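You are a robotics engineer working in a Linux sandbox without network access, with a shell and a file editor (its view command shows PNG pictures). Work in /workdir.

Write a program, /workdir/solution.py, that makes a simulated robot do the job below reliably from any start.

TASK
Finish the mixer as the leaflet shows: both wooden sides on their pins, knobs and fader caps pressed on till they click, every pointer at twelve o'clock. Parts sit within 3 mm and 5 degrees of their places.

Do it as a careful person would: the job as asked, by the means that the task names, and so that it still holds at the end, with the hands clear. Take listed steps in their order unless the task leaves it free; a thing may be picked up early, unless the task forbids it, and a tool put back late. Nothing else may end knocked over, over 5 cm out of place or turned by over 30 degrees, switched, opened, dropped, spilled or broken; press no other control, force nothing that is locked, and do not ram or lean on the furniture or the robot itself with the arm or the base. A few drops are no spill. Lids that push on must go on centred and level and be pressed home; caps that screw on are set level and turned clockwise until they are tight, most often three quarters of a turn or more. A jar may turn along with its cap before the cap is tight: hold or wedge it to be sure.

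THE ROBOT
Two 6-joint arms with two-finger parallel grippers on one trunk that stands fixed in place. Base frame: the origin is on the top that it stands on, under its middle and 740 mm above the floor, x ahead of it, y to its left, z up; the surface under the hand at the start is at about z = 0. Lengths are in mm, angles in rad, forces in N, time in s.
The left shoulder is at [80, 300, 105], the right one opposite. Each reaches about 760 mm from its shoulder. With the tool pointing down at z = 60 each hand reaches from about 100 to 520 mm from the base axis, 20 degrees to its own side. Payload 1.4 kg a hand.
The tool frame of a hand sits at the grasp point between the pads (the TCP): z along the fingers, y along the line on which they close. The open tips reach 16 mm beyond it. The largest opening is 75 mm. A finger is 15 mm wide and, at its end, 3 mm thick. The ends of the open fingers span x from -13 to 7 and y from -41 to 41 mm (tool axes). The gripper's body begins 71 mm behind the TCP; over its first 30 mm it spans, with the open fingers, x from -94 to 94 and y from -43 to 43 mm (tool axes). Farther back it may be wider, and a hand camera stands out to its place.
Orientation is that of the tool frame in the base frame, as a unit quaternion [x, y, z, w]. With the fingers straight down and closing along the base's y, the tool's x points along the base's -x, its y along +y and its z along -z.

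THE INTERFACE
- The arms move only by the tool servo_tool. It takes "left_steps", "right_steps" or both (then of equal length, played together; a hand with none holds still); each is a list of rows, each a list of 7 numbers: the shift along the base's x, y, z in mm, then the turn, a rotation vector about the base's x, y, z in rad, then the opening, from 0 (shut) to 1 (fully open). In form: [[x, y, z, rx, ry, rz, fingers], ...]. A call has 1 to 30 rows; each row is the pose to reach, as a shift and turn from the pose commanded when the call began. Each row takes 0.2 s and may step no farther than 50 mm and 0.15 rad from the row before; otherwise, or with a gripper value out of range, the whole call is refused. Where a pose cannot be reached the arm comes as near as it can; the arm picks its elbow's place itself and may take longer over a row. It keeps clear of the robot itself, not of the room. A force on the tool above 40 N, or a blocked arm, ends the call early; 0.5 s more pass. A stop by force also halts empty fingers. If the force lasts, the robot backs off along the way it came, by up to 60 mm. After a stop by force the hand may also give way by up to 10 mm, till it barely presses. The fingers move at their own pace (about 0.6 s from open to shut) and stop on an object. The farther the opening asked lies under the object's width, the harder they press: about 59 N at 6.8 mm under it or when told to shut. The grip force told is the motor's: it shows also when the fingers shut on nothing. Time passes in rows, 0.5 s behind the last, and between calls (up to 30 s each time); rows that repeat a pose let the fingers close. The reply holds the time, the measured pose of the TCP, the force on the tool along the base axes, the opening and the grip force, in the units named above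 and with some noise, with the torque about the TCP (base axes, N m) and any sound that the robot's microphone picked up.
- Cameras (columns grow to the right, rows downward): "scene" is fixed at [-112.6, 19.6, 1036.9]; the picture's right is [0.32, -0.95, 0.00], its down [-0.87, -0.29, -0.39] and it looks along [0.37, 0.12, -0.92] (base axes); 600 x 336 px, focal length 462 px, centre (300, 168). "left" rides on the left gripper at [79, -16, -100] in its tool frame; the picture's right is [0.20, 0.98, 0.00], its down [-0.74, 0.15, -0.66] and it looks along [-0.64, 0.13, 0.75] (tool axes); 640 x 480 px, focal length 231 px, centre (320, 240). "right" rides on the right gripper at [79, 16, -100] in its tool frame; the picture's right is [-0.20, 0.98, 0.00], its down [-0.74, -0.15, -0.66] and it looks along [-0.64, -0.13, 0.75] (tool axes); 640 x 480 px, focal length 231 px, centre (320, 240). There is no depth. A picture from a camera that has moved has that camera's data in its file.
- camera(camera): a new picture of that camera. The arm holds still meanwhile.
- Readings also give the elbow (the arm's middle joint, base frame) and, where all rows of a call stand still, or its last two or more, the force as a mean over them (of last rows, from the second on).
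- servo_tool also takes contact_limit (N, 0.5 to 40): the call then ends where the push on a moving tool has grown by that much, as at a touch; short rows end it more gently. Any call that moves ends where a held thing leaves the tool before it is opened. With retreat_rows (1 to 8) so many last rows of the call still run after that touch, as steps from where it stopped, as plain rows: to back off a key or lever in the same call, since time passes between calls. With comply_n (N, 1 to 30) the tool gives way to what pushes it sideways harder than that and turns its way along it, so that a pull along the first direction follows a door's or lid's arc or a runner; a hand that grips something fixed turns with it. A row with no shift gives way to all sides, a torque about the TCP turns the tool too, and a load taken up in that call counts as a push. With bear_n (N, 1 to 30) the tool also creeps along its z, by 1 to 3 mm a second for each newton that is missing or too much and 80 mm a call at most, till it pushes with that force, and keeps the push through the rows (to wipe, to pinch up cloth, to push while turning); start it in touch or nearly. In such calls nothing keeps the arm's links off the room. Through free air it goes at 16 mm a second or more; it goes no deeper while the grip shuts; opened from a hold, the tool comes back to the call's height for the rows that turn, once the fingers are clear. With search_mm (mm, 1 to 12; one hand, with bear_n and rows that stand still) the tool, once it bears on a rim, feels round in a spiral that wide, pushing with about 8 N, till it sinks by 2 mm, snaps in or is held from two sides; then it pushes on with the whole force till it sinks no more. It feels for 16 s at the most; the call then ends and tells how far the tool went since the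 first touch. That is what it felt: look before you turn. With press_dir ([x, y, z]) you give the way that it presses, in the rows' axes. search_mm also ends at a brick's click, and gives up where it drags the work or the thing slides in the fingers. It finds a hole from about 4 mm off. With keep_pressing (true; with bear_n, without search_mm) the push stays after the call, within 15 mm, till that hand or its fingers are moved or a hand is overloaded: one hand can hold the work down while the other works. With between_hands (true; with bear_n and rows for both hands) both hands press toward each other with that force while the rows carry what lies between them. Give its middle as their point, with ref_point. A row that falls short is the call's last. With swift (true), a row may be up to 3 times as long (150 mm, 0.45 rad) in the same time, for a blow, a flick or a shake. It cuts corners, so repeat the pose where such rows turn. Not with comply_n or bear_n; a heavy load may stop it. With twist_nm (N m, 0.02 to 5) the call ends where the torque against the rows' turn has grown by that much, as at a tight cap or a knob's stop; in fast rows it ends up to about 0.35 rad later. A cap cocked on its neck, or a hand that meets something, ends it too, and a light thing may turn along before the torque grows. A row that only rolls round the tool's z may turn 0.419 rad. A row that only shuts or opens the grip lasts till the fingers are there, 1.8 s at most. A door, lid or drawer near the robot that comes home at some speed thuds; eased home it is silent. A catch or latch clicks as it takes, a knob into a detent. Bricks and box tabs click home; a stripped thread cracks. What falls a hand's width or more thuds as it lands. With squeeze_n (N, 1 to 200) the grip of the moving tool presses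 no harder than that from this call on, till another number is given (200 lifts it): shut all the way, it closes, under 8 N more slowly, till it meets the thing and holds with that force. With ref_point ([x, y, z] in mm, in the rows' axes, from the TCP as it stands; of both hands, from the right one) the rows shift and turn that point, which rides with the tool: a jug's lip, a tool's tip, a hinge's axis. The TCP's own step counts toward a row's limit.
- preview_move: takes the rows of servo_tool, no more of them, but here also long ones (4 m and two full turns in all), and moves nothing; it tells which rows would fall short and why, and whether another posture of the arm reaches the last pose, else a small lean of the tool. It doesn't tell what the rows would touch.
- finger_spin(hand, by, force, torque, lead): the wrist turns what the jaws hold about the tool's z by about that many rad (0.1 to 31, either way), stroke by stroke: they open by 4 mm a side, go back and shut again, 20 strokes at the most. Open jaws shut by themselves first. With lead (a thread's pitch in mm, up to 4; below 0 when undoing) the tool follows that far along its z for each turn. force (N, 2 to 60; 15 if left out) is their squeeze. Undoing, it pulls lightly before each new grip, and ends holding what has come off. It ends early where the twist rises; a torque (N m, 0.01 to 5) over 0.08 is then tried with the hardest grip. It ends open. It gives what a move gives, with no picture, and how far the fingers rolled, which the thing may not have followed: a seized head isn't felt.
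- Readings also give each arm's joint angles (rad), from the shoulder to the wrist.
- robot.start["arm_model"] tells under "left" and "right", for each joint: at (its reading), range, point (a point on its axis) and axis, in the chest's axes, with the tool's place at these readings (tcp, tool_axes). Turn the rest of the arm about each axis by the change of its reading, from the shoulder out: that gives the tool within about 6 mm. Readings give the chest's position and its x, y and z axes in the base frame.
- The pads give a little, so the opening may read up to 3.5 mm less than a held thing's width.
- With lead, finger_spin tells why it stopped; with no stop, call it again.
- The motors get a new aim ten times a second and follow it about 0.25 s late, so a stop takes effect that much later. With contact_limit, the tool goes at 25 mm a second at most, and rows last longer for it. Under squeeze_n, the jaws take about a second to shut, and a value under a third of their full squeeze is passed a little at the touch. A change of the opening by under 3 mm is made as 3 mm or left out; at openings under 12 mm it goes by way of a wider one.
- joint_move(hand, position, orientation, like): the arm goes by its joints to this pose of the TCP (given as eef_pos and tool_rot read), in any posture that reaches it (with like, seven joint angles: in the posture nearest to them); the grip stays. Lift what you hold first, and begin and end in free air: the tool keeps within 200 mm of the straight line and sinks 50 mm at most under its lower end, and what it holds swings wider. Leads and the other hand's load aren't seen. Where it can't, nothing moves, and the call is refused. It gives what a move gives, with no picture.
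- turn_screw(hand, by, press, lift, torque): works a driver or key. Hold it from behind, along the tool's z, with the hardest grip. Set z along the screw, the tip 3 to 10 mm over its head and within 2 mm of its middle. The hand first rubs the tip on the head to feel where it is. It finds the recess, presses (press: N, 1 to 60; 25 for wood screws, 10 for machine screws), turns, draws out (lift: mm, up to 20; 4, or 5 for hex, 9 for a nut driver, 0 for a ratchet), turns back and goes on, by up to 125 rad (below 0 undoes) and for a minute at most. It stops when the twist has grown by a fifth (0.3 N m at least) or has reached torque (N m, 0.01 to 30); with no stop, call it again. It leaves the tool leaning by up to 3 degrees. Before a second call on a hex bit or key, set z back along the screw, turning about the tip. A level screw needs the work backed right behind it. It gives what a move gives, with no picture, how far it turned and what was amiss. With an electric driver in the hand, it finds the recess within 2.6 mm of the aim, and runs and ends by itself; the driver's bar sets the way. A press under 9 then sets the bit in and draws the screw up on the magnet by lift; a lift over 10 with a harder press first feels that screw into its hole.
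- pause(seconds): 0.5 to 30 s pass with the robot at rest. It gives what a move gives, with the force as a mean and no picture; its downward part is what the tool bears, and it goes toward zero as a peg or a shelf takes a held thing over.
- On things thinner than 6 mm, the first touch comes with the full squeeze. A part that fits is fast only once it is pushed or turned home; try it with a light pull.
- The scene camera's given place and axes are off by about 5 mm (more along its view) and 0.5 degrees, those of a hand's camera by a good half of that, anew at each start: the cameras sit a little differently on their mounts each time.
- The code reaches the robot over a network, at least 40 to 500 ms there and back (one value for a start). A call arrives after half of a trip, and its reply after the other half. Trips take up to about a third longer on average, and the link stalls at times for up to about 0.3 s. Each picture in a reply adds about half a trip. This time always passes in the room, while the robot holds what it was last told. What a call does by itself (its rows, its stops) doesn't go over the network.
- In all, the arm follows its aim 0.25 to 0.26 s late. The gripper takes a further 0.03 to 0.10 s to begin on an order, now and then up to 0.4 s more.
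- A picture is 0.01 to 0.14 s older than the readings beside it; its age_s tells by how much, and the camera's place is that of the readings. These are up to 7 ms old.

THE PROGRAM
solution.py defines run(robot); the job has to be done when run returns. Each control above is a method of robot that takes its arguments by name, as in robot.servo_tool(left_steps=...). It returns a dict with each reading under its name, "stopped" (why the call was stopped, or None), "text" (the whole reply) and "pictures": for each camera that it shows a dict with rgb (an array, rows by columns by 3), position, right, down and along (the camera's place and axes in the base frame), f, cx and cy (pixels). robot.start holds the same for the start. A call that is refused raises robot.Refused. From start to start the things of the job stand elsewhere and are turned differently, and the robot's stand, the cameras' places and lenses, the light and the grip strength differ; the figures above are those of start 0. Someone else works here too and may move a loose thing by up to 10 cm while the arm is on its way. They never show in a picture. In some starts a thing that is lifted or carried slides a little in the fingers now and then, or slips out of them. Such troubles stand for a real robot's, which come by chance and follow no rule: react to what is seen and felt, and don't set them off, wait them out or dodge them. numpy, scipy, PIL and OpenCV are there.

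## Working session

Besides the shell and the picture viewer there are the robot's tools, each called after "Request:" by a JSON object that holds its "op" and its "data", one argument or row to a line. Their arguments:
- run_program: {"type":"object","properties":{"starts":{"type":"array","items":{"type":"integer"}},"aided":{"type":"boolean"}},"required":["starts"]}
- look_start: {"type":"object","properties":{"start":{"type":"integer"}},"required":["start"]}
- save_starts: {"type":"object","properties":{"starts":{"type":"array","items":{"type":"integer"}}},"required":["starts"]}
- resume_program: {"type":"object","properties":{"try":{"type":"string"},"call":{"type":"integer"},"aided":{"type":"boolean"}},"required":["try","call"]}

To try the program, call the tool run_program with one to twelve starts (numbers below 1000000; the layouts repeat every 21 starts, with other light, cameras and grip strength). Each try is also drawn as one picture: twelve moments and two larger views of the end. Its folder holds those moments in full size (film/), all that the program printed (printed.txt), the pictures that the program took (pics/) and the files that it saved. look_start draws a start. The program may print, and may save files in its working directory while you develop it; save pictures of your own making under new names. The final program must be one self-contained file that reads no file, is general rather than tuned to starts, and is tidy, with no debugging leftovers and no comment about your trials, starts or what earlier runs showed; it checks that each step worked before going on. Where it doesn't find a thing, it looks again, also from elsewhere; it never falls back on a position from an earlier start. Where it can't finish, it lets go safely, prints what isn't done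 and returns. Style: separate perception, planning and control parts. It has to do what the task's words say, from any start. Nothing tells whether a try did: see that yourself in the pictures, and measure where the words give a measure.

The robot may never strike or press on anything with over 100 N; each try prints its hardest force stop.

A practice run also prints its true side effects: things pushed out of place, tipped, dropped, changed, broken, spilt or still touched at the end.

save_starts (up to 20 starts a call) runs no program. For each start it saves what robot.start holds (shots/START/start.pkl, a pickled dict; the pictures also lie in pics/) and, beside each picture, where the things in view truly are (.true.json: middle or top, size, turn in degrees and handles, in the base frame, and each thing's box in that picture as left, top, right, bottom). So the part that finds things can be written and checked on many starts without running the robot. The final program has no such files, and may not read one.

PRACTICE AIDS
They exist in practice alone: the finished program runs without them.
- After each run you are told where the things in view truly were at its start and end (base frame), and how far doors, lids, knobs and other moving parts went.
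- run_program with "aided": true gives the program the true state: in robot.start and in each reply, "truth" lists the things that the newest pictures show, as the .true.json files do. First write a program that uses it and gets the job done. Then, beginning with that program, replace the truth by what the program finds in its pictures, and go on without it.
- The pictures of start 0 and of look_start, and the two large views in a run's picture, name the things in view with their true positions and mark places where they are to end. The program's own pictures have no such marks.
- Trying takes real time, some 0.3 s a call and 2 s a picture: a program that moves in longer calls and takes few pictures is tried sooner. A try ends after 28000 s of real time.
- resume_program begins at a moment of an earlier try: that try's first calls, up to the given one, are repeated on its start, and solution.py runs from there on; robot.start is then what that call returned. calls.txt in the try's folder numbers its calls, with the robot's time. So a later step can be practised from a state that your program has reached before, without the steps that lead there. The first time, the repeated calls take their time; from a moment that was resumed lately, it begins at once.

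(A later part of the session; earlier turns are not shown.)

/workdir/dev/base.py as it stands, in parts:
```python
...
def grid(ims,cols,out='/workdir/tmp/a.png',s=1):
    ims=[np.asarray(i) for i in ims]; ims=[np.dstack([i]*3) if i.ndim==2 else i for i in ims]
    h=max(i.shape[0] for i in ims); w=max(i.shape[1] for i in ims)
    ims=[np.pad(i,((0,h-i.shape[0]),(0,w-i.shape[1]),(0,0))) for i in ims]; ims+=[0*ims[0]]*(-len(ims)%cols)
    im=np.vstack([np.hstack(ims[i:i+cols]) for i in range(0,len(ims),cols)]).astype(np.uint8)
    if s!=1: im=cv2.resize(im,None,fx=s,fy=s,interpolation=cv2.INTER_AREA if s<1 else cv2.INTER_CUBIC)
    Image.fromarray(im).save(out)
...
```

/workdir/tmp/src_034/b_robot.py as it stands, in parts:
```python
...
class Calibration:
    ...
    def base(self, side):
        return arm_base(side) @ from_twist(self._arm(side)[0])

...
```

Request:
{"op": "run_program", "data": {
  "starts": [96,97,98,99,100,101,102,103,104,105,106,107]
}}

```text
start 96: the program ran to its end; ended at 1180 s after 482 calls; force stops 0; side effects: none; picture: runs/037_start96/film.png
truly, at the start (base frame, mm): mixer middle [326.0, -124.0, 31.0], turned -86.0 degrees; walnut side panel middle [295.0, 39.0, 27.0], turned -91.0 degrees; walnut side panel middle [325.0, -283.0, 27.0], turned -89.0 degrees; red mixer knob middle [327.0, -451.0, 9.0], turned -63.0 degrees; red mixer knob middle [342.0, 98.0, 9.0], turned -60.0 degrees; red mixer knob middle [236.0, -407.0, 9.0], turned -171.0 degrees; blue mixer knob middle [397.0, 166.0, 9.0], turned -103.0 degrees; blue mixer knob middle [324.0, -327.0, 9.0], turned -22.0 degrees; blue mixer knob middle [142.0, -460.0, 9.0], turned -155.0 degrees; blue mixer knob middle [337.0, 149.0, 9.0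], turned -179.0 degrees; yellow mixer knob middle [265.0, -327.0, 9.0], turned 81.0 degrees; white fader cap middle [133.0, 52.0, 7.0], turned -66.0 degrees; white fader cap middle [386.0, -449.0, 7.0], turned -171.0 degrees; white fader cap middle [195.0, 106.0, 7.0], turned -133.0 degrees; white fader cap middle [446.0, -434.0, 7.0], turned -37.0 degrees; green fader cap middle [426.0, 39.0, 7.0], turned -102.0 degrees
truly, at the end (base frame, mm): mixer middle [326.0, -124.0, 31.0], turned -86.0 degrees; walnut side panel middle [319.0, -10.0, 33.0], turned -86.0 degrees; walnut side panel middle [334.0, -238.0, 33.0], turned -86.0 degrees; red mixer knob middle [389.0, -38.0, 59.0], turned -86.0 degrees; red mixer knob middle [394.0, -117.0, 59.0], turned -85.0 degrees; red mixer knob middle [391.0, -78.0, 59.0], turned -86.0 degrees; blue mixer knob middle [347.0, -40.0, 59.0], turned -85.0 degrees; blue mixer knob middle [349.0, -80.0, 59.0], turned -86.0 degrees; white fader cap middle [286.0, -125.0, 57.0], turned -86.0 degrees; white fader cap middle [291.0, -44.0, 57.0], turned -86.0 degrees; white fader cap middle [269.0, -86.0, 57.0], turned 94.0 degrees; green fader cap middle [296.0, -206.0, 57.0], turned -87.0 degrees; green patch lead middle [293.0, -550.0, 2.0]; band t-shirt middle [317.0, 363.0, 30.0], its own corners (two of the hem, then the upper outer ends) [[211.0, 404.0, 3.0], [310.0, 296.0, 1.0], [320.0, 322.0, 1.0], [282.0, 444.0, 1.0]], the middle of its top edge [396.0, 350.0, 4.0], 19% lying open; red patch lead middle [293.0, -626.0, 2.0]; green patch plug middle [405.0, -531.0, 5.0], turned 90.0 degrees
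red knob: it would not click
The mixer is finished.

start 97: the program ran to its end; ended at 1068 s after 453 calls; force stops 0; side effects: none; picture: runs/037_start97/film.png
truly, at the start (base frame, mm): mixer middle [281.0, -14.0, 31.0], turned -84.0 degrees; walnut side panel middle [326.0, 150.0, 27.0], turned -88.0 degrees; walnut side panel middle [296.0, -181.0, 27.0], turned -88.0 degrees; red mixer knob middle [198.0, 171.0, 9.0], turned -165.0 degrees; red mixer knob middle [296.0, -292.0, 9.0], turned -104.0 degrees; red mixer knob middle [402.0, 292.0, 9.0], turned -167.0 degrees; red mixer knob middle [88.0, -105.0, 9.0], turned 160.0 degrees; blue mixer knob middle [195.0, 225.0, 9.0], turned 72.0 degrees; blue mixer knob middle [377.0, -222.0, 9.0], turned -49.0 degrees; blue mixer knob middle [245.0, -312.0, 9.0], turned 23.0 degrees; blue mixer knob middle [461.0, 218.0, 9.0], turned -176.0 degrees; yellow mixer knob middle [298.0, -243.0, 9.0], turned -48.0 degrees; white fader cap middle [237.0, 240.0, 7.0], turned 162.0 degrees; white fader cap middle [386.0, -353.0, 7.0], turned 158.0 degrees; white fader cap middle [398.0, 211.0, 7.0], turned 37.0 degrees; white fader cap middle [341.0, -294.0, 7.0], turned -23.0 degrees
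truly, at the end (base frame, mm): mixer middle [281.0, -14.0, 31.0], turned -84.0 degrees; walnut side panel middle [269.0, 100.0, 33.0], turned -84.0 degrees; walnut side panel middle [292.0, -127.0, 33.0], turned -85.0 degrees; red mixer knob middle [340.0, 75.0, 59.0], turned -85.0 degrees; red mixer knob middle [352.0, -45.0, 59.0], turned -84.0 degrees; red mixer knob middle [344.0, 35.0, 59.0], turned -84.0 degrees; red mixer knob middle [348.0, -5.0, 59.0], turned -85.0 degrees; blue mixer knob middle [298.0, 70.0, 59.0], turned -83.0 degrees; blue mixer knob middle [306.0, -9.0, 59.0], turned -84.0 degrees; blue mixer knob middle [302.0, 31.0, 59.0], turned -85.0 degrees; blue mixer knob middle [310.0, -49.0, 59.0], turned -85.0 degrees; yellow mixer knob middle [335.0, -89.0, 59.0], turned -84.0 degrees; white fader cap middle [222.0, 23.0, 57.0], turned -84.0 degrees; white fader cap middle [241.0, -16.0, 57.0], turned -86.0 degrees; white fader cap middle [243.0, 65.0, 57.0], turned -84.0 degrees; white fader cap middle [223.0, -58.0, 57.0], turned 94.0 degrees
blue knob: it is not where it was seen
The mixer is finished.

start 98: the program ran to its end; ended at 1037 s after 462 calls; force stops 0; side effects: none; picture: runs/037_start98/film.png
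truly, at the start (base frame, mm): mixer middle [304.0, 61.0, 31.0], turned 2.0 degrees; walnut side panel middle [362.0, 252.0, 27.0], turned 85.0 degrees; walnut side panel middle [325.0, -83.0, 27.0], turned -89.0 degrees; red mixer knob middle [326.0, 202.0, 9.0], turned -68.0 degrees; red mixer knob middle [315.0, -178.0, 9.0], turned 36.0 degrees; red mixer knob middle [337.0, 425.0, 9.0], turned -175.0 degrees; red mixer knob middle [169.0, -159.0, 9.0], turned -127.0 degrees; blue mixer knob middle [165.0, 253.0, 9.0], turned 90.0 degrees; blue mixer knob middle [358.0, -149.0, 9.0], turned -148.0 degrees; blue mixer knob middle [236.0, -264.0, 9.0], turned -177.0 degrees; blue mixer knob middle [336.0, 296.0, 9.0], turned -119.0 degrees; yellow mixer knob middle [305.0, -135.0, 9.0], turned -108.0 degrees; white fader cap middle [279.0, 429.0, 7.0], turned 100.0 degrees; white fader cap middle [428.0, -208.0, 7.0], turned 70.0 degrees; white fader cap middle [335.0, 337.0, 7.0], turned -118.0 degrees; white fader cap middle [471.0, -164.0, 7.0], turned 125.0 degrees
truly, at the end (base frame, mm): mixer middle [304.0, 61.0, 31.0], turned 2.0 degrees; walnut side panel middle [190.0, 57.0, 33.0], turned 2.0 degrees; walnut side panel middle [418.0, 65.0, 33.0], turned -178.0 degrees; red mixer knob middle [340.0, 130.0, 59.0], turned 2.0 degrees; red mixer knob middle [260.0, 128.0, 59.0], turned 2.0 degrees; red mixer knob middle [300.0, 129.0, 59.0], turned 3.0 degrees; red mixer knob middle [220.0, 126.0, 59.0], turned 2.0 degrees; blue mixer knob middle [341.0, 88.0, 59.0], turned 3.0 degrees; blue mixer knob middle [221.0, 84.0, 59.0], turned 2.0 degrees; blue mixer knob middle [261.0, 86.0, 59.0], turned 3.0 degrees; blue mixer knob middle [301.0, 87.0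, 59.0], turned 3.0 degrees; yellow mixer knob middle [382.0, 111.0, 59.0], turned 3.0 degrees; white fader cap middle [344.0, 0.0, 57.0], turned 3.0 degrees; white fader cap middle [264.0, 5.0, 57.0], turned -178.0 degrees; white fader cap middle [303.0, 21.0, 57.0], turned -178.0 degrees; white fader cap middle [223.0, 28.0, 57.0], turned -178.0 degrees
The mixer is finished.

start 99: the program ran to its end; ended at 1041 s after 445 calls; force stops 0; side effects: none; picture: runs/037_start99/film.png
truly, at the start (base frame, mm): mixer middle [317.0, -157.0, 31.0], turned -86.0 degrees; walnut side panel middle [309.0, 8.0, 27.0], turned -93.0 degrees; walnut side panel middle [446.0, -205.0, 27.0], turned -177.0 degrees; red mixer knob middle [154.0, 5.0, 9.0], turned 108.0 degrees; red mixer knob middle [225.0, -361.0, 9.0], turned -125.0 degrees; red mixer knob middle [348.0, 78.0, 9.0], turned 55.0 degrees; red mixer knob middle [121.0, -216.0, 9.0], turned 175.0 degrees; blue mixer knob middle [403.0, 48.0, 9.0], turned 33.0 degrees; blue mixer knob middle [349.0, -325.0, 9.0], turned -55.0 degrees; blue mixer knob middle [318.0, 155.0, 9.0], turned -69.0 degrees; yellow mixer knob middle [306.0, -336.0, 9.0], turned -64.0 degrees; white fader cap middle [116.0, 87.0, 7.0], turned 2.0 degrees; white fader cap middle [361.0, -377.0, 7.0], turned -3.0 degrees; white fader cap middle [206.0, 50.0, 7.0], turned -126.0 degrees; white fader cap middle [398.0, -347.0, 7.0], turned -79.0 degrees; green fader cap middle [259.0, 76.0, 7.0], turned -130.0 degrees
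truly, at the end (base frame, mm): mixer middle [317.0, -157.0, 31.0], turned -86.0 degrees; walnut side panel middle [309.0, -43.0, 33.0], turned -86.0 degrees; walnut side panel middle [325.0, -270.0, 33.0], turned -86.0 degrees; red mixer knob middle [387.0, -190.0, 59.0], turned -86.0 degrees; red mixer knob middle [385.0, -151.0, 59.0], turned -87.0 degrees; red mixer knob middle [382.0, -111.0, 59.0], turned -86.0 degrees; red mixer knob middle [380.0, -71.0, 59.0], turned -86.0 degrees; blue mixer knob middle [343.0, -153.0, 59.0], turned -87.0 degrees; blue mixer knob middle [345.0, -193.0, 59.0], turned -86.0 degrees; blue mixer knob middle [340.0, -113.0, 59.0], turned -85.0 degrees; blue mixer knob middle [338.0, -73.0, 59.0], turned -85.0 degrees; yellow mixer knob middle [369.0, -234.0, 59.0], turned -86.0 degrees; white fader cap middle [259.0, -119.0, 57.0], turned -86.0 degrees; white fader cap middle [277.0, -158.0, 57.0], turned 93.0 degrees; white fader cap middle [258.0, -199.0, 57.0], turned -86.0 degrees; white fader cap middle [282.0, -77.0, 57.0], turned 94.0 degrees
The mixer is finished.

start 100: the program ran to its end; ended at 1195 s after 537 calls; force stops 0; side effects: none; picture: runs/037_start100/film.png
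truly, at the start (base frame, mm): mixer middle [261.0, 96.0, 31.0], turned 96.0 degrees; walnut side panel middle [570.0, 322.0, 27.0], turned 92.0 degrees; walnut side panel middle [311.0, -73.0, 27.0], turned -92.0 degrees; red mixer knob middle [250.0, 311.0, 9.0], turned -42.0 degrees; red mixer knob middle [391.0, 360.0, 9.0], turned -72.0 degrees; red mixer knob middle [127.0, -58.0, 9.0], turned -127.0 degrees; blue mixer knob middle [414.0, 411.0, 9.0], turned -125.0 degrees; blue mixer knob middle [335.0, -145.0, 9.0], turned -54.0 degrees; blue mixer knob middle [94.0, -150.0, 9.0], turned -173.0 degrees; blue mixer knob middle [336.0, 308.0, 9.0], turned -118.0 degrees; yellow mixer knob middle [224.0, -140.0, 9.0], turned -52.0 degrees; white fader cap middle [211.0, 405.0, 7.0], turned -135.0 degrees; white fader cap middle [205.0, 292.0, 7.0], turned -13.0 degrees; white fader cap middle [441.0, -31.0, 7.0], turned -127.0 degrees; green fader cap middle [423.0, 211.0, 7.0], turned 46.0 degrees; green patch plug middle [405.0, -331.0, 5.0], turned 90.0 degrees
truly, at the end (base frame, mm): mixer middle [311.0, 125.0, 31.0], turned 95.0 degrees; walnut side panel middle [321.0, 11.0, 33.0], turned 95.0 degrees; walnut side panel middle [301.0, 238.0, 33.0], turned -85.0 degrees; red mixer knob middle [243.0, 116.0, 59.0], turned 95.0 degrees; red mixer knob middle [250.0, 37.0, 59.0], turned 96.0 degrees; red mixer knob middle [247.0, 77.0, 59.0], turned 95.0 degrees; red mixer knob middle [240.0, 156.0, 59.0], turned 95.0 degrees; blue mixer knob middle [282.0, 160.0, 59.0], turned 95.0 degrees; blue mixer knob middle [285.0, 120.0, 59.0], turned 95.0 degrees; yellow mixer knob middle [257.0, 200.0, 59.0], turned 96.0 degrees; white fader cap middle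 [351.0, 126.0, 57.0], turned -85.0 degrees; white fader cap middle [348.0, 46.0, 57.0], turned 96.0 degrees; white fader cap middle [369.0, 88.0, 57.0], turned -85.0 degrees; white fader cap middle [369.0, 168.0, 57.0], turned 96.0 degrees; green fader cap middle [340.0, 207.0, 57.0], turned -84.0 degrees; band t-shirt middle [317.0, 563.0, 30.0], its own corners (two of the hem, then the upper outer ends) [[211.0, 604.0, 3.0], [310.0, 496.0, 1.0], [320.0, 522.0, 1.0], [282.0, 644.0, 1.0]], the middle of its top edge [396.0, 550.0, 4.0], 19% lying open
walnut side: stopped in row 4 (left hand): the held thing left the tool; the commanded pose is now the measured one
The mixer is finished.

start 101: the program ran to its end; ended at 1079 s after 443 calls; force stops 0; side effects: none; picture: runs/037_start101/film.png
truly, at the start (base frame, mm): mixer middle [351.0, 17.0, 31.0], turned -91.0 degrees; walnut side panel middle [126.0, -23.0, 27.0], turned 15.0 degrees; walnut side panel middle [219.0, -158.0, 27.0], turned 92.0 degrees; red mixer knob middle [238.0, 257.0, 9.0], turned -18.0 degrees; red mixer knob middle [301.0, -271.0, 9.0], turned -172.0 degrees; red mixer knob middle [285.0, 211.0, 9.0], turned 169.0 degrees; red mixer knob middle [247.0, -237.0, 9.0], turned 114.0 degrees; blue mixer knob middle [379.0, 199.0, 9.0], turned -52.0 degrees; blue mixer knob middle [356.0, -143.0, 9.0], turned -76.0 degrees; blue mixer knob middle [237.0, -286.0, 9.0], turned -126.0 degrees; blue mixer knob middle [362.0, 265.0, 9.0], turned 97.0 degrees; yellow mixer knob middle [291.0, -212.0, 9.0], turned -149.0 degrees; white fader cap middle [228.0, 312.0, 7.0], turned 40.0 degrees; white fader cap middle [367.0, -346.0, 7.0], turned -51.0 degrees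; white fader cap middle [221.0, 110.0, 7.0], turned -91.0 degrees; white fader cap middle [399.0, -199.0, 7.0], turned 137.0 degrees
truly, at the end (base frame, mm): mixer middle [351.0, 17.0, 31.0], turned -91.0 degrees; walnut side panel middle [352.0, 131.0, 33.0], turned 89.0 degrees; walnut side panel middle [349.0, -97.0, 33.0], turned 89.0 degrees; red mixer knob middle [420.0, 98.0, 59.0], turned -90.0 degrees; red mixer knob middle [420.0, 58.0, 59.0], turned -91.0 degrees; red mixer knob middle [418.0, -22.0, 59.0], turned -90.0 degrees; blue mixer knob middle [377.0, 19.0, 59.0], turned -90.0 degrees; blue mixer knob middle [378.0, 59.0, 59.0], turned -91.0 degrees; blue mixer knob middle [378.0, 99.0, 59.0], turned -90.0 degrees; yellow mixer knob middle [397.0, -63.0, 59.0], turned -92.0 degrees; white fader cap middle [322.0, 100.0, 57.0], turned 89.0 degrees; white fader cap middle [297.0, 60.0, 57.0], turned -90.0 degrees; white fader cap middle [288.0, -20.0, 57.0], turned 89.0 degrees; white fader cap middle [311.0, 20.0, 57.0], turned 89.0 degrees; green fader cap middle [314.0, -62.0, 57.0], turned 90.0 degrees; band t-shirt middle [317.0, 463.0, 30.0], its own corners (two of the hem, then the upper outer ends) [[211.0, 504.0, 3.0], [310.0, 396.0, 1.0], [320.0, 422.0, 1.0], [282.0, 544.0, 1.0]], the middle of its top edge [396.0, 450.0, 4.0], 19% lying open
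The mixer is finished.

start 102: the program ran to its end; ended at 1160 s after 456 calls; force stops 0; side effects: none; picture: runs/037_start102/film.png
truly, at the start (base frame, mm): mixer middle [323.0, -22.0, 31.0], turned -89.0 degrees; walnut side panel middle [325.0, 143.0, 27.0], turned -91.0 degrees; walnut side panel middle [155.0, -87.0, 27.0], turned -177.0 degrees; red mixer knob middle [248.0, -283.0, 9.0], turned -81.0 degrees; red mixer knob middle [383.0, 277.0, 9.0], turned -178.0 degrees; red mixer knob middle [93.0, -130.0, 9.0], turned 28.0 degrees; blue mixer knob middle [367.0, 182.0, 9.0], turned 50.0 degrees; blue mixer knob middle [219.0, -216.0, 9.0], turned -58.0 degrees; blue mixer knob middle [213.0, -353.0, 9.0], turned 117.0 degrees; blue mixer knob middle [319.0, 252.0, 9.0], turned 151.0 degrees; yellow mixer knob middle [397.0, -209.0, 9.0], turned -22.0 degrees; white fader cap middle [251.0, 325.0, 7.0], turned 65.0 degrees; white fader cap middle [383.0, -368.0, 7.0], turned -96.0 degrees; white fader cap middle [242.0, 221.0, 7.0], turned 163.0 degrees; white fader cap middle [443.0, -230.0, 7.0], turned 119.0 degrees; green fader cap middle [407.0, 187.0, 7.0], turned -72.0 degrees
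truly, at the end (base frame, mm): mixer middle [323.0, -22.0, 31.0], turned -89.0 degrees; walnut side panel middle [321.0, 92.0, 33.0], turned -89.0 degrees; walnut side panel middle [324.0, -136.0, 33.0], turned 91.0 degrees; red mixer knob middle [391.0, -19.0, 59.0], turned -90.0 degrees; red mixer knob middle [390.0, 61.0, 59.0], turned -89.0 degrees; red mixer knob middle [390.0, 21.0, 59.0], turned -89.0 degrees; red mixer knob middle [391.0, -59.0, 59.0], turned -89.0 degrees; blue mixer knob middle [348.0, 61.0, 59.0], turned -88.0 degrees; blue mixer knob middle [349.0, -59.0, 59.0], turned -90.0 degrees; blue mixer knob middle [349.0, -19.0, 59.0], turned -90.0 degrees; blue mixer knob middle [348.0, 21.0, 59.0], turned -89.0 degrees; yellow mixer knob middle [371.0, -101.0, 59.0], turned -89.0 degrees; white fader cap middle [283.0, -20.0, 57.0], turned -89.0 degrees; white fader cap middle [261.0, -60.0, 57.0], turned -89.0 degrees; green fader cap middle [288.0, -102.0, 57.0], turned -89.0 degrees; red patch lead middle [293.0, -526.0, 2.0]
blue knob: it is not where it was seen
The mixer is finished.

start 103: the program ran to its end; ended at 1112 s after 450 calls; force stops 0; side effects: none; picture: runs/037_start103/film.png
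truly, at the start (base frame, mm): mixer middle [348.0, -128.0, 31.0], turned -85.0 degrees; walnut side panel middle [386.0, 59.0, 27.0], turned -89.0 degrees; walnut side panel middle [312.0, -283.0, 27.0], turned -91.0 degrees; red mixer knob middle [240.0, 105.0, 9.0], turned 34.0 degrees; red mixer knob middle [384.0, -395.0, 9.0], turned 70.0 degrees; red mixer knob middle [365.0, 135.0, 9.0], turned 92.0 degrees; red mixer knob middle [172.0, -232.0, 9.0], turned -161.0 degrees; blue mixer knob middle [452.0, -291.0, 9.0], turned 173.0 degrees; blue mixer knob middle [433.0, 134.0, 9.0], turned 10.0 degrees; yellow mixer knob middle [253.0, -325.0, 9.0], turned -44.0 degrees; white fader cap middle [176.0, 132.0, 7.0], turned 9.0 degrees; white fader cap middle [431.0, -414.0, 7.0], turned -16.0 degrees; white fader cap middle [162.0, 81.0, 7.0], turned -75.0 degrees; white fader cap middle [487.0, -386.0, 7.0], turned -97.0 degrees; green fader cap middle [318.0, 156.0, 7.0], turned 119.0 degrees; band t-shirt middle [317.0, 363.0, 30.0], its own corners (two of the hem, then the upper outer ends) [[211.0, 404.0, 3.0], [310.0, 296.0, 1.0], [320.0, 322.0, 1.0], [282.0, 444.0, 1.0]], the middle of its top edge [396.0, 350.0, 4.0], 19% lying open
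truly, at the end (base frame, mm): mixer middle [348.0, -128.0, 31.0], turned -85.0 degrees; walnut side panel middle [338.0, -14.0, 33.0], turned -85.0 degrees; walnut side panel middle [357.0, -241.0, 33.0], turned -85.0 degrees; red mixer knob middle [419.0, -160.0, 59.0], turned -85.0 degrees; red mixer knob middle [408.0, -41.0, 59.0], turned -86.0 degrees; red mixer knob middle [415.0, -120.0, 59.0], turned -86.0 degrees; red mixer knob middle [412.0, -80.0, 59.0], turned -85.0 degrees; blue mixer knob middle [370.0, -84.0, 59.0], turned -85.0 degrees; blue mixer knob middle [377.0, -164.0, 59.0], turned -85.0 degrees; blue mixer knob middle [373.0, -124.0, 59.0], turned -84.0 degrees; blue mixer knob middle [367.0, -44.0, 59.0], turned -85.0 degrees; yellow mixer knob middle [401.0, -204.0, 59.0], turned -85.0 degrees; white fader cap middle [311.0, -49.0, 57.0], turned 95.0 degrees; white fader cap middle [289.0, -171.0, 57.0], turned 95.0 degrees; white fader cap middle [289.0, -91.0, 57.0], turned -85.0 degrees; white fader cap middle [308.0, -129.0, 57.0], turned -85.0 degrees
The mixer is finished.

start 104: the program ran to its end; ended at 1222 s after 448 calls; force stops 0; side effects: none; picture: runs/037_start104/film.png
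truly, at the start (base frame, mm): mixer middle [206.0, -20.0, 31.0], turned 2.0 degrees; walnut side panel middle [242.0, 203.0, 27.0], turned 92.0 degrees; walnut side panel middle [397.0, -45.0, 27.0], turned 18.0 degrees; red mixer knob middle [60.0, 104.0, 9.0], turned 93.0 degrees; red mixer knob middle [338.0, -270.0, 9.0], turned -85.0 degrees; red mixer knob middle [182.0, 308.0, 9.0], turned -14.0 degrees; red mixer knob middle [88.0, -172.0, 9.0], turned -87.0 degrees; blue mixer knob middle [292.0, 166.0, 9.0], turned -97.0 degrees; blue mixer knob middle [252.0, -208.0, 9.0], turned -36.0 degrees; blue mixer knob middle [173.0, -240.0, 9.0], turned -98.0 degrees; blue mixer knob middle [367.0, 93.0, 9.0], turned -8.0 degrees; yellow mixer knob middle [176.0, -163.0, 9.0], turned -49.0 degrees; white fader cap middle [163.0, 245.0, 7.0], turned -126.0 degrees; white fader cap middle [388.0, -243.0, 7.0], turned 44.0 degrees; white fader cap middle [278.0, 119.0, 7.0], turned -106.0 degrees; white fader cap middle [349.0, -170.0, 7.0], turned -105.0 degrees
truly, at the end (base frame, mm): mixer middle [206.0, -20.0, 31.0], turned 2.0 degrees; walnut side panel middle [92.0, -24.0, 33.0], turned 2.0 degrees; walnut side panel middle [320.0, -17.0, 33.0], turned 2.0 degrees; red mixer knob middle [242.0, 49.0, 59.0], turned 2.0 degrees; red mixer knob middle [122.0, 45.0, 59.0], turned 2.0 degrees; red mixer knob middle [202.0, 48.0, 59.0], turned 3.0 degrees; red mixer knob middle [162.0, 46.0, 59.0], turned 1.0 degrees; blue mixer knob middle [163.0, 4.0, 59.0], turned 2.0 degrees; blue mixer knob middle [243.0, 7.0, 59.0], turned 2.0 degrees; blue mixer knob middle [203.0, 6.0, 59.0], turned 2.0 degrees; blue mixer knob middle [123.0, 3.0, 59.0], turned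 0.0 degrees; yellow mixer knob middle [285.0, 29.0, 59.0], turned 2.0 degrees; white fader cap middle [125.0, -53.0, 57.0], turned 1.0 degrees; white fader cap middle [205.0, -60.0, 57.0], turned -178.0 degrees; white fader cap middle [246.0, -81.0, 57.0], turned -178.0 degrees; white fader cap middle [166.0, -76.0, 57.0], turned 2.0 degrees
The mixer is finished.

start 105: the program ran to its end; ended at 1242 s after 479 calls; force stops 0; side effects: none; picture: runs/037_start105/film.png
truly, at the start (base frame, mm): mixer middle [351.0, 87.0, 31.0], turned -89.0 degrees; walnut side panel middle [294.0, 243.0, 27.0], turned -90.0 degrees; walnut side panel middle [197.0, -29.0, 27.0], turned -175.0 degrees; red mixer knob middle [276.0, 321.0, 9.0], turned 143.0 degrees; red mixer knob middle [265.0, -239.0, 9.0], turned 38.0 degrees; red mixer knob middle [419.0, 375.0, 9.0], turned 169.0 degrees; red mixer knob middle [124.0, -181.0, 9.0], turned 9.0 degrees; blue mixer knob middle [339.0, 361.0, 9.0], turned -157.0 degrees; blue mixer knob middle [462.0, -94.0, 9.0], turned -134.0 degrees; blue mixer knob middle [332.0, -238.0, 9.0], turned 19.0 degrees; blue mixer knob middle [371.0, 314.0, 9.0], turned 164.0 degrees; yellow mixer knob middle [276.0, -102.0, 9.0], turned -39.0 degrees; white fader cap middle [392.0, -222.0, 7.0], turned 157.0 degrees; white fader cap middle [167.0, 240.0, 7.0], turned -101.0 degrees; white fader cap middle [403.0, -101.0, 7.0], turned 80.0 degrees; green fader cap middle [468.0, 273.0, 7.0], turned -122.0 degrees
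truly, at the end (base frame, mm): mixer middle [351.0, 87.0, 31.0], turned -89.0 degrees; walnut side panel middle [348.0, 201.0, 33.0], turned -88.0 degrees; walnut side panel middle [353.0, -27.0, 33.0], turned 91.0 degrees; red mixer knob middle [419.0, 91.0, 59.0], turned -89.0 degrees; red mixer knob middle [420.0, 51.0, 59.0], turned -89.0 degrees; red mixer knob middle [418.0, 131.0, 59.0], turned -89.0 degrees; red mixer knob middle [417.0, 171.0, 59.0], turned -88.0 degrees; blue mixer knob middle [376.0, 130.0, 59.0], turned -88.0 degrees; blue mixer knob middle [375.0, 170.0, 59.0], turned -88.0 degrees; blue mixer knob middle [378.0, 50.0, 59.0], turned -88.0 degrees; blue mixer knob middle [377.0, 90.0, 59.0], turned -89.0 degrees; yellow mixer knob middle [400.0, 8.0, 59.0], turned -88.0 degrees; white fader cap middle [319.0, 168.0, 57.0], turned -88.0 degrees; white fader cap middle [295.0, 128.0, 57.0], turned 91.0 degrees; white fader cap middle [311.0, 88.0, 57.0], turned -88.0 degrees; white fader cap middle [290.0, 48.0, 57.0], turned 91.0 degrees
The mixer is finished.

start 106: the program ran to its end; ended at 1103 s after 476 calls; force stops 0; side effects: none; picture: runs/037_start106/film.png
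truly, at the start (base frame, mm): mixer middle [327.0, 20.0, 31.0], turned -90.0 degrees; walnut side panel middle [252.0, 171.0, 27.0], turned -91.0 degrees; walnut side panel middle [518.0, -253.0, 27.0], turned 94.0 degrees; red mixer knob middle [150.0, 98.0, 9.0], turned 51.0 degrees; red mixer knob middle [338.0, -246.0, 9.0], turned -104.0 degrees; red mixer knob middle [245.0, 348.0, 9.0], turned -1.0 degrees; red mixer knob middle [135.0, 31.0, 9.0], turned 161.0 degrees; blue mixer knob middle [372.0, 300.0, 9.0], turned 54.0 degrees; blue mixer knob middle [327.0, -135.0, 9.0], turned 154.0 degrees; blue mixer knob middle [190.0, -235.0, 9.0], turned -96.0 degrees; blue mixer knob middle [369.0, 213.0, 9.0], turned -164.0 degrees; yellow mixer knob middle [274.0, -149.0, 9.0], turned -30.0 degrees; white fader cap middle [294.0, 364.0, 7.0], turned 12.0 degrees; white fader cap middle [420.0, -172.0, 7.0], turned -5.0 degrees; white fader cap middle [282.0, 216.0, 7.0], turned -5.0 degrees; white fader cap middle [460.0, -134.0, 7.0], turned 29.0 degrees
truly, at the end (base frame, mm): mixer middle [327.0, 20.0, 31.0], turned -90.0 degrees; walnut side panel middle [327.0, 134.0, 33.0], turned -90.0 degrees; walnut side panel middle [327.0, -94.0, 33.0], turned 90.0 degrees; red mixer knob middle [395.0, 102.0, 59.0], turned -90.0 degrees; red mixer knob middle [395.0, 22.0, 59.0], turned -90.0 degrees; red mixer knob middle [395.0, 62.0, 59.0], turned -92.0 degrees; red mixer knob middle [395.0, -18.0, 59.0], turned -90.0 degrees; blue mixer knob middle [353.0, 22.0, 59.0], turned -90.0 degrees; blue mixer knob middle [353.0, 102.0, 59.0], turned -89.0 degrees; blue mixer knob middle [353.0, -18.0, 59.0], turned -91.0 degrees; blue mixer knob middle [353.0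, 62.0, 59.0], turned -90.0 degrees; yellow mixer knob middle [374.0, -60.0, 59.0], turned -89.0 degrees; white fader cap middle [272.0, 62.0, 57.0], turned 89.0 degrees; white fader cap middle [265.0, -18.0, 57.0], turned 90.0 degrees; white fader cap middle [287.0, 22.0, 57.0], turned -90.0 degrees; white fader cap middle [297.0, 102.0, 57.0], turned 90.0 degrees
The mixer is finished.

start 107: the program ran to its end; ended at 1093 s after 474 calls; force stops 0; side effects: none; picture: runs/037_start107/film.png
truly, at the start (base frame, mm): mixer middle [321.0, -134.0, 31.0], turned -89.0 degrees; walnut side panel middle [321.0, 39.0, 27.0], turned -98.0 degrees; walnut side panel middle [325.0, -283.0, 27.0], turned -89.0 degrees; red mixer knob middle [99.0, 1.0, 9.0], turned 57.0 degrees; red mixer knob middle [420.0, -395.0, 9.0], turned -104.0 degrees; red mixer knob middle [318.0, 233.0, 9.0], turned -152.0 degrees; red mixer knob middle [179.0, -189.0, 9.0], turned 85.0 degrees; blue mixer knob middle [336.0, 181.0, 9.0], turned 98.0 degrees; blue mixer knob middle [342.0, -323.0, 9.0], turned -46.0 degrees; blue mixer knob middle [193.0, -413.0, 9.0], turned 108.0 degrees; blue mixer knob middle [434.0, 127.0, 9.0], turned -122.0 degrees; yellow mixer knob middle [265.0, -340.0, 9.0], turned -30.0 degrees; white fader cap middle [300.0, 142.0, 7.0], turned 74.0 degrees; white fader cap middle [310.0, -433.0, 7.0], turned 20.0 degrees; white fader cap middle [166.0, 20.0, 7.0], turned -77.0 degrees; white fader cap middle [424.0, -336.0, 7.0], turned 29.0 degrees
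truly, at the end (base frame, mm): mixer middle [321.0, -134.0, 31.0], turned -89.0 degrees; walnut side panel middle [320.0, -20.0, 33.0], turned -89.0 degrees; walnut side panel middle [322.0, -248.0, 33.0], turned -89.0 degrees; red mixer knob middle [390.0, -172.0, 59.0], turned -89.0 degrees; red mixer knob middle [389.0, -132.0, 59.0], turned -90.0 degrees; red mixer knob middle [388.0, -52.0, 59.0], turned -88.0 degrees; red mixer knob middle [389.0, -92.0, 59.0], turned -89.0 degrees; blue mixer knob middle [347.0, -132.0, 59.0], turned -90.0 degrees; blue mixer knob middle [348.0, -172.0, 59.0], turned -88.0 degrees; blue mixer knob middle [347.0, -92.0, 59.0], turned -90.0 degrees; blue mixer knob middle [346.0, -52.0, 59.0], turned -88.0 degrees; yellow mixer knob middle [369.0, -214.0, 59.0], turned -89.0 degrees; white fader cap middle [260.0, -173.0, 57.0], turned -90.0 degrees; white fader cap middle [266.0, -93.0, 57.0], turned 90.0 degrees; white fader cap middle [290.0, -53.0, 57.0], turned -89.0 degrees; white fader cap middle [281.0, -133.0, 57.0], turned 91.0 degrees
walnut side: stopped in row 3 (right hand): the held thing left the tool; the commanded pose is now the measured one
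The mixer is finished.
```

```bash
cd /workdir; python3 dev/brief.py '037_start96' | cut -c1-600 | sed -n 1,14p; python3 dev/brief.py '037_start100' | cut -c1-700 | sed -n 1,14p;  python3 dev/brief.py '037_start107' | cut -c1-700 | sed -n 1,9p; grep -h "heard" runs/037_*/log.txt | grep -v "heard snap" | cut -c1-160
```

```text
== 037_start96
105 sides [1, -1] parts [2, 4, 4, 1, 4, 1] 39
105 walnut R [326 -277] p0 34 0.2 114 h2.5 e-6.0 P14x d-1.9,0.1,0.2 top-0.2 chk0.73 0.3° -0.2 0.6
130 walnut L [291 44] p0 34 1.3 -114 h2.9 e-6.7 P14x d0.5,-0.9,0.8 top-0.8 chk0.53 0.8° -1.2 0.7
156 red R [262 90] p0 35 0.0 -2 h-1.0 hold[1.0][0.0, 0.0, 2.5, 3.2, -0.4, 0.0] e-2.6 P14x d0.9,0.7,-8.6 P20x d1.6,1.2,-8.5 P27x tilt1.2 d2.5,0.9,-8.2 | !! red knob: it would not click | put down [180. -120.] -0.9
184 red R [330 -446] p0 35 0.0 -2 h-0.4 e-0.8 e-0.7 e-0.9 e-5.3 P14 d0.0,1.1,0.4 chk0.85 0.7° 0.4 -0.5
268 blue R [326 -322] p0 35 0.0 38 h-0.3 hold[1.0][0.0, 0.1, 0.0, -3.1, -0.3, 0.0] e-5.5 P14 d-0.4,0.6,0.2 chk0.87 1.4° 0.4 -0.6
329 blue L [391 172] p12 35 1.9 -82 h0.7 e-3.1 P14 d-0.6,-0.2,-0.9 chk0.85 3.1° 0.7 -0.2
370 white
374 refused
394 white R [387 -445] p0 32 0.0 38 h0.3 hold[0.9][0.0, 0.0, -1.3, 0.5, -3.0, 0.0] e-5.6 P14 d-0.2,-0.3,0.1 chk0.99 1.1° 0.1 0.0
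414 white R [449 -429] p0 32 0.0 -42 h0.3 lined[-0.4, 0.1, 0.3, -3.2, -1.8, -1.1] e-4.5 P14 d0.9,0.1,-0.3 chk1.0 0.4° 0.1 0.1
455 green R [423 45] p24 25 10.2 80 h0.2 hold[0.68][0.0, 0.0, 0.1, 0.1, -2.7, 0.0] lined[-0.6, -0.2, 0.0, -2.9, 1.6, -3.6] e0.3 e0.1 e0.1 e-5.1 P14 d-0.4,1.2,-0.2 chk0.83 0.0° 0.0 0.5
482 end 1179.8 NoneType: None | 
== 037_start100
175 sides [1, -1] parts [2, 4, 4, 1, 4, 1] 53
175 walnut L [313 -69] p0 34 0.8 114 h-0.3 e-4.1 P14x d0.7,-0.5,0.2 top-0.2 chk0.68 -0.1° -0.2 0.9
201 walnut L [562 333] p12 27 7.5 -114 h-2.6 <heard None stopped stopped in row 4 (left hand): the held thing left the tool; the commanded pose is now the measured one> | text [0.04, 0.67, 0.86, 1.31, 0.0, -0.05] 0.0 left joints allow a turn about the tool's z of: [2.094, -2.094] | stopped in row 4 (left hand): the held thing left the tool; the commanded pose is now the measured one | !! walnut side: stopped in row 4 (left hand): the held thing left the tool; the commanded pose is now the measured one | lost it [506. 329. 137.]
212 walnut L [551 327] p12 27 11.9 -114 h-1.0 e-5.4 P14x d-0.8,0.8,0.2 top0.0 chk0.61 -0.2° -0.2 0.9
340 blue L [96 -151] p-12 35 1.0 38 h0.3 e-0.5 e-0.3 e-5.0 P14 d0.7,-0.7,-0.4 chk0.97 1.5° -0.2 -0.2
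402 yellow L [226 -138] p12 41 4.5 80 h0.0 hold[0.83][0.0, 0.1, -0.8, -2.8, 1.5, 0.0] e-5.3 P14 d0.6,-0.8,-0.1 chk0.83 0.6° 0.4 -0.1
421 white L [197 294] p0 32 0.0 -42 h-0.5 lined[0.2, -0.1, -0.4, -3.1, 1.3, -0.2] e-7.0 P14 d-0.3,-0.5,0.6 chk0.95 0.5° 0.3 0.1
481 white L [441 -24] p-12 46 21.8 38 RELAY h0.5 | put down [180. 60.] -0.1
537 end 1195.3 NoneType: None | 
== 037_start107
105 sides [1, -1] parts [2, 4, 4, 1, 4, 1] 36
105 walnut R [321 40] p12 34 1.9 -114 h0.5 lined[0.5, 0.6, -0.1, 3.4, -1.2, 4.1] e-5.3 P14x d-1.3,0.0,0.1 top0.2 chk0.85 -0.1° -0.2 0.5
132 walnut R [328 -281] p0 27 2.8 114 h0.5 <heard None stopped stopped in row 3 (right hand): the held thing left the tool; the commanded pose is now the measured one> | text [0.05, 0.08, 1.62, 1.47, 0.01, -0.05] 0.0 right joints allow a turn about the tool's z of: [2.094, -2.269] | stopped in row 3 (right hand): the held thing left the tool; the commanded pose is now the measured one | !! walnut side: stopped in row 3 (right hand): the held thing left the tool; the commanded pose is now the measured one | lost it [304. -282. 156.]
142 walnut R [325 -277] p0 27 13.7 114 h0.6 e-6.0 P14x d-2.0,0.1,0.1 top-0.1 chk0.44 0.0° -0.2 0.5
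227 red L [314 236] p0 35 61.8 -82 RELAY | blind h2.0 | put down [180. -100.] 1.7
241 red L [181 -103] p12 35 2.2 -82 h1.8 lined[-0.1, 0.6, -0.5, 0.8, -0.2, 3.3] e1.4 e-7.1 P14 d-1.0,-0.7,-1.2 chk0.91 2.0° 0.6 -0.1
324 blue L [332 184] p-24 35 2.5 -2 h1.0 lined[0.7, -0.3, -0.2, -0.9, -1.9, 3.9] e-6.2 P14 d0.2,0.3,0.6 chk0.66 -0.4° 0.1 -0.9
345 yellow R [269 -339] p0 41 0.1 80 h-0.3 e-0.4 e-0.6 e-0.2 e-4.8 P14 d1.9,0.2,0.0 chk0.76 0.0° 0.4 -0.4
210   heard None stopped stopped in row 4 (left hand): the held thing left the tool; the commanded pose is now the measured one
140   heard None stopped stopped in row 3 (right hand): the held thing left the tool; the commanded pose is now the measured one
```

View /workdir/runs/037_start96/film.png

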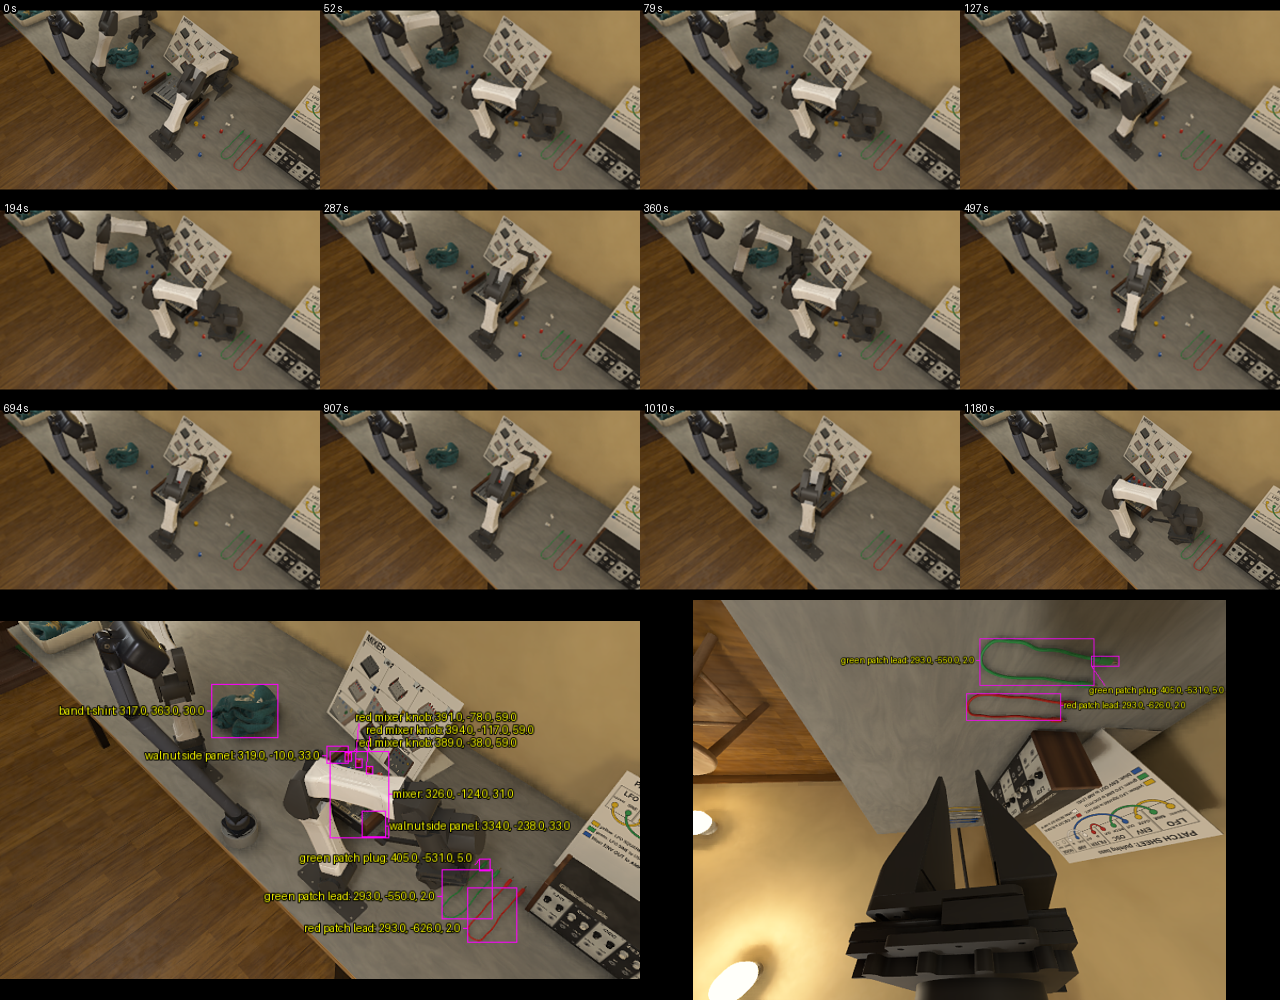

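```bash
cd /workdir && grep -B3 "lost it" runs/0[2-3]*/log.txt | grep "lost it\|!!" | cut -c1-150; python3 - <<'EOF'
exec(open('/workdir/dev/base.py').read())
ims=[]
for r in ('037_start96','037_start100','037_start101','037_start102'):
    f=sorted(glob.glob(f'/workdir/runs/{r}/pics/*.png'),key=lambda f:int(f.split('/')[-1].split('_')[0]))
    ims.append(np.array(Image.open(f[-1]).convert('RGB')))
grid(ims,2)
EOF
```

```text
runs/023_start43/log.txt-117 !! walnut side: stopped in row 3 (left hand): the held thing left the tool; the commanded pose is now the measured one
runs/023_start43/log.txt:117   lost it [229. 167. 158.]
runs/024_start48/log.txt-118 !! walnut side: stopped in row 3 (right hand): the held thing left the tool; the commanded pose is now the measured one
runs/024_start48/log.txt:118   lost it [ 263. -347.  160.]
runs/024_start48/log.txt-129 !! walnut side: stopped in row 4 (right hand): the held thing left the tool; the commanded pose is now the measured one
runs/024_start48/log.txt:129   lost it [217. -62. 160.]
runs/029_start54/log.txt-210 !! red knob: it was not seen in the fingers
runs/029_start54/log.txt:210   lost it [ 239. -400.  116.]
runs/030_start67/log.txt-144 !! walnut side: stopped in row 3 (left hand): the held thing left the tool; the commanded pose is now the measured one
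runs/030_start67/log.txt:144   lost it [401.  62. 146.]
runs/030_start68/log.txt-335 !! blue knob: stopped in row 11 (right hand): the held thing left the tool; the commanded pose is now the measured one
runs/030_start68/log.txt:335   lost it [358. -10. 114.]
runs/030_start70/log.txt-113 !! walnut side: it was not seen in the fingers
runs/030_start70/log.txt:113   lost it [ 377. -147.  160.]
runs/031_start44/log.txt-117 !! red knob: EXP dropped at 0.0
runs/031_start44/log.txt:117   lost it [125.  41. 113.]
runs/031_start44/log.txt-149 !! red knob: EXP dropped at 0.9
runs/031_start44/log.txt:149   lost it [ 456. -111.  112.]
runs/031_start44/log.txt-338 !! yellow knob: EXP dropped at 0.3
runs/031_start44/log.txt:338   lost it [ 310. -344.  116.]
runs/031_start44/log.txt-371 !! white cap: EXP dropped at 0.0
runs/031_start44/log.txt:371   lost it [ 320. -488.  111.]
runs/031_start44/log.txt-483 !! white cap: EXP dropped at 0.9
runs/031_start44/log.txt:483   lost it [275. -19. 132.]
runs/031_start44/log.txt-660 !! green cap: EXP dropped at 0.3
runs/031_start44/log.txt:660   lost it [429. -59. 135.]
runs/031_start50/log.txt-117 !! red knob: EXP dropped at 0.0
runs/031_start50/log.txt:117   lost it [ 462. -337.  117.]
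runs/031_start50/log.txt-173 !! red knob: EXP dropped at 0.3
runs/031_start50/log.txt:173   lost it [312.  38. 142.]
runs/031_start50/log.txt-350 !! yellow knob: EXP dropped at 0.3
runs/031_start50/log.txt:350   lost it [ 212. -185.  134.]
runs/031_start50/log.txt-398 !! yellow knob: stopped in row 3 (right hand): the held thing left the tool; the commanded pose is now the measured one
runs/031_start50/log.txt:398   lost it [ 158. -176.  117.]
runs/031_start50/log.txt-434 !! white cap: EXP dropped at 0.9
runs/031_start50/log.txt:434   lost it [384. -86. 120.]
runs/031_start50/log.txt-448 !! white cap: stopped in row 5 (right hand): the held thing left the tool; the commanded pose is now the measured one
runs/031_start50/log.txt:448   lost it [294. -26.  87.]
runs/031_start50/log.txt-569 !! white cap: EXP dropped at 0.3
runs/031_start50/log.txt:569   lost it [335. 133. 126.]
runs/032_start3/log.txt-122 !! white cap: EXP dropped at 0.9
runs/032_start3/log.txt:122   lost it [340. 359. 135.]
runs/032_start3/log.txt-154 !! white cap: EXP dropped at 0.9
runs/032_start3/log.txt:154   lost it [284. 234. 124.]
runs/032_start3/log.txt-255 !! green cap: EXP dropped at 1.0
runs/032_start3/log.txt:255   lost it [344. 180. 133.]
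runs/032_start44/log.txt-117 !! white cap: EXP dropped at 0.3
runs/032_start44/log.txt:117   lost it [243.  35. 117.]
runs/032_start44/log.txt-151 !! white cap: EXP dropped at 1.0
runs/032_start44/log.txt:151   lost it [ 321. -113.  119.]
runs/032_start44/log.txt-725 !! green cap: EXP dropped at 0.9
runs/032_start44/log.txt:725   lost it [ 341. -225.  134.]
runs/032_start50/log.txt-117 !! white cap: EXP dropped at 0.3
runs/032_start50/log.txt:117   lost it [ 415. -221.  125.]
runs/032_start50/log.txt-151 !! white cap: EXP dropped at 0.9
runs/032_start50/log.txt:151   lost it [325.  -8. 138.]
runs/032_start50/log.txt-295 !! green cap: EXP dropped at 0.9
runs/032_start50/log.txt:295   lost it [337. -78. 132.]
runs/034_start94/log.txt-440 !! white cap: stopped in row 12 (right hand): the held thing left the tool; the commanded pose is now the measured one
runs/034_start94/log.txt:440   lost it [ 225. -182.   46.]
runs/037_start100/log.txt-210 !! walnut side: stopped in row 4 (left hand): the held thing left the tool; the commanded pose is now the measured one
runs/037_start100/log.txt:210   lost it [506. 329. 137.]
runs/037_start107/log.txt-140 !! walnut side: stopped in row 3 (right hand): the held thing left the tool; the commanded pose is now the measured one
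runs/037_start107/log.txt:140   lost it [ 304. -282.  156.]
```

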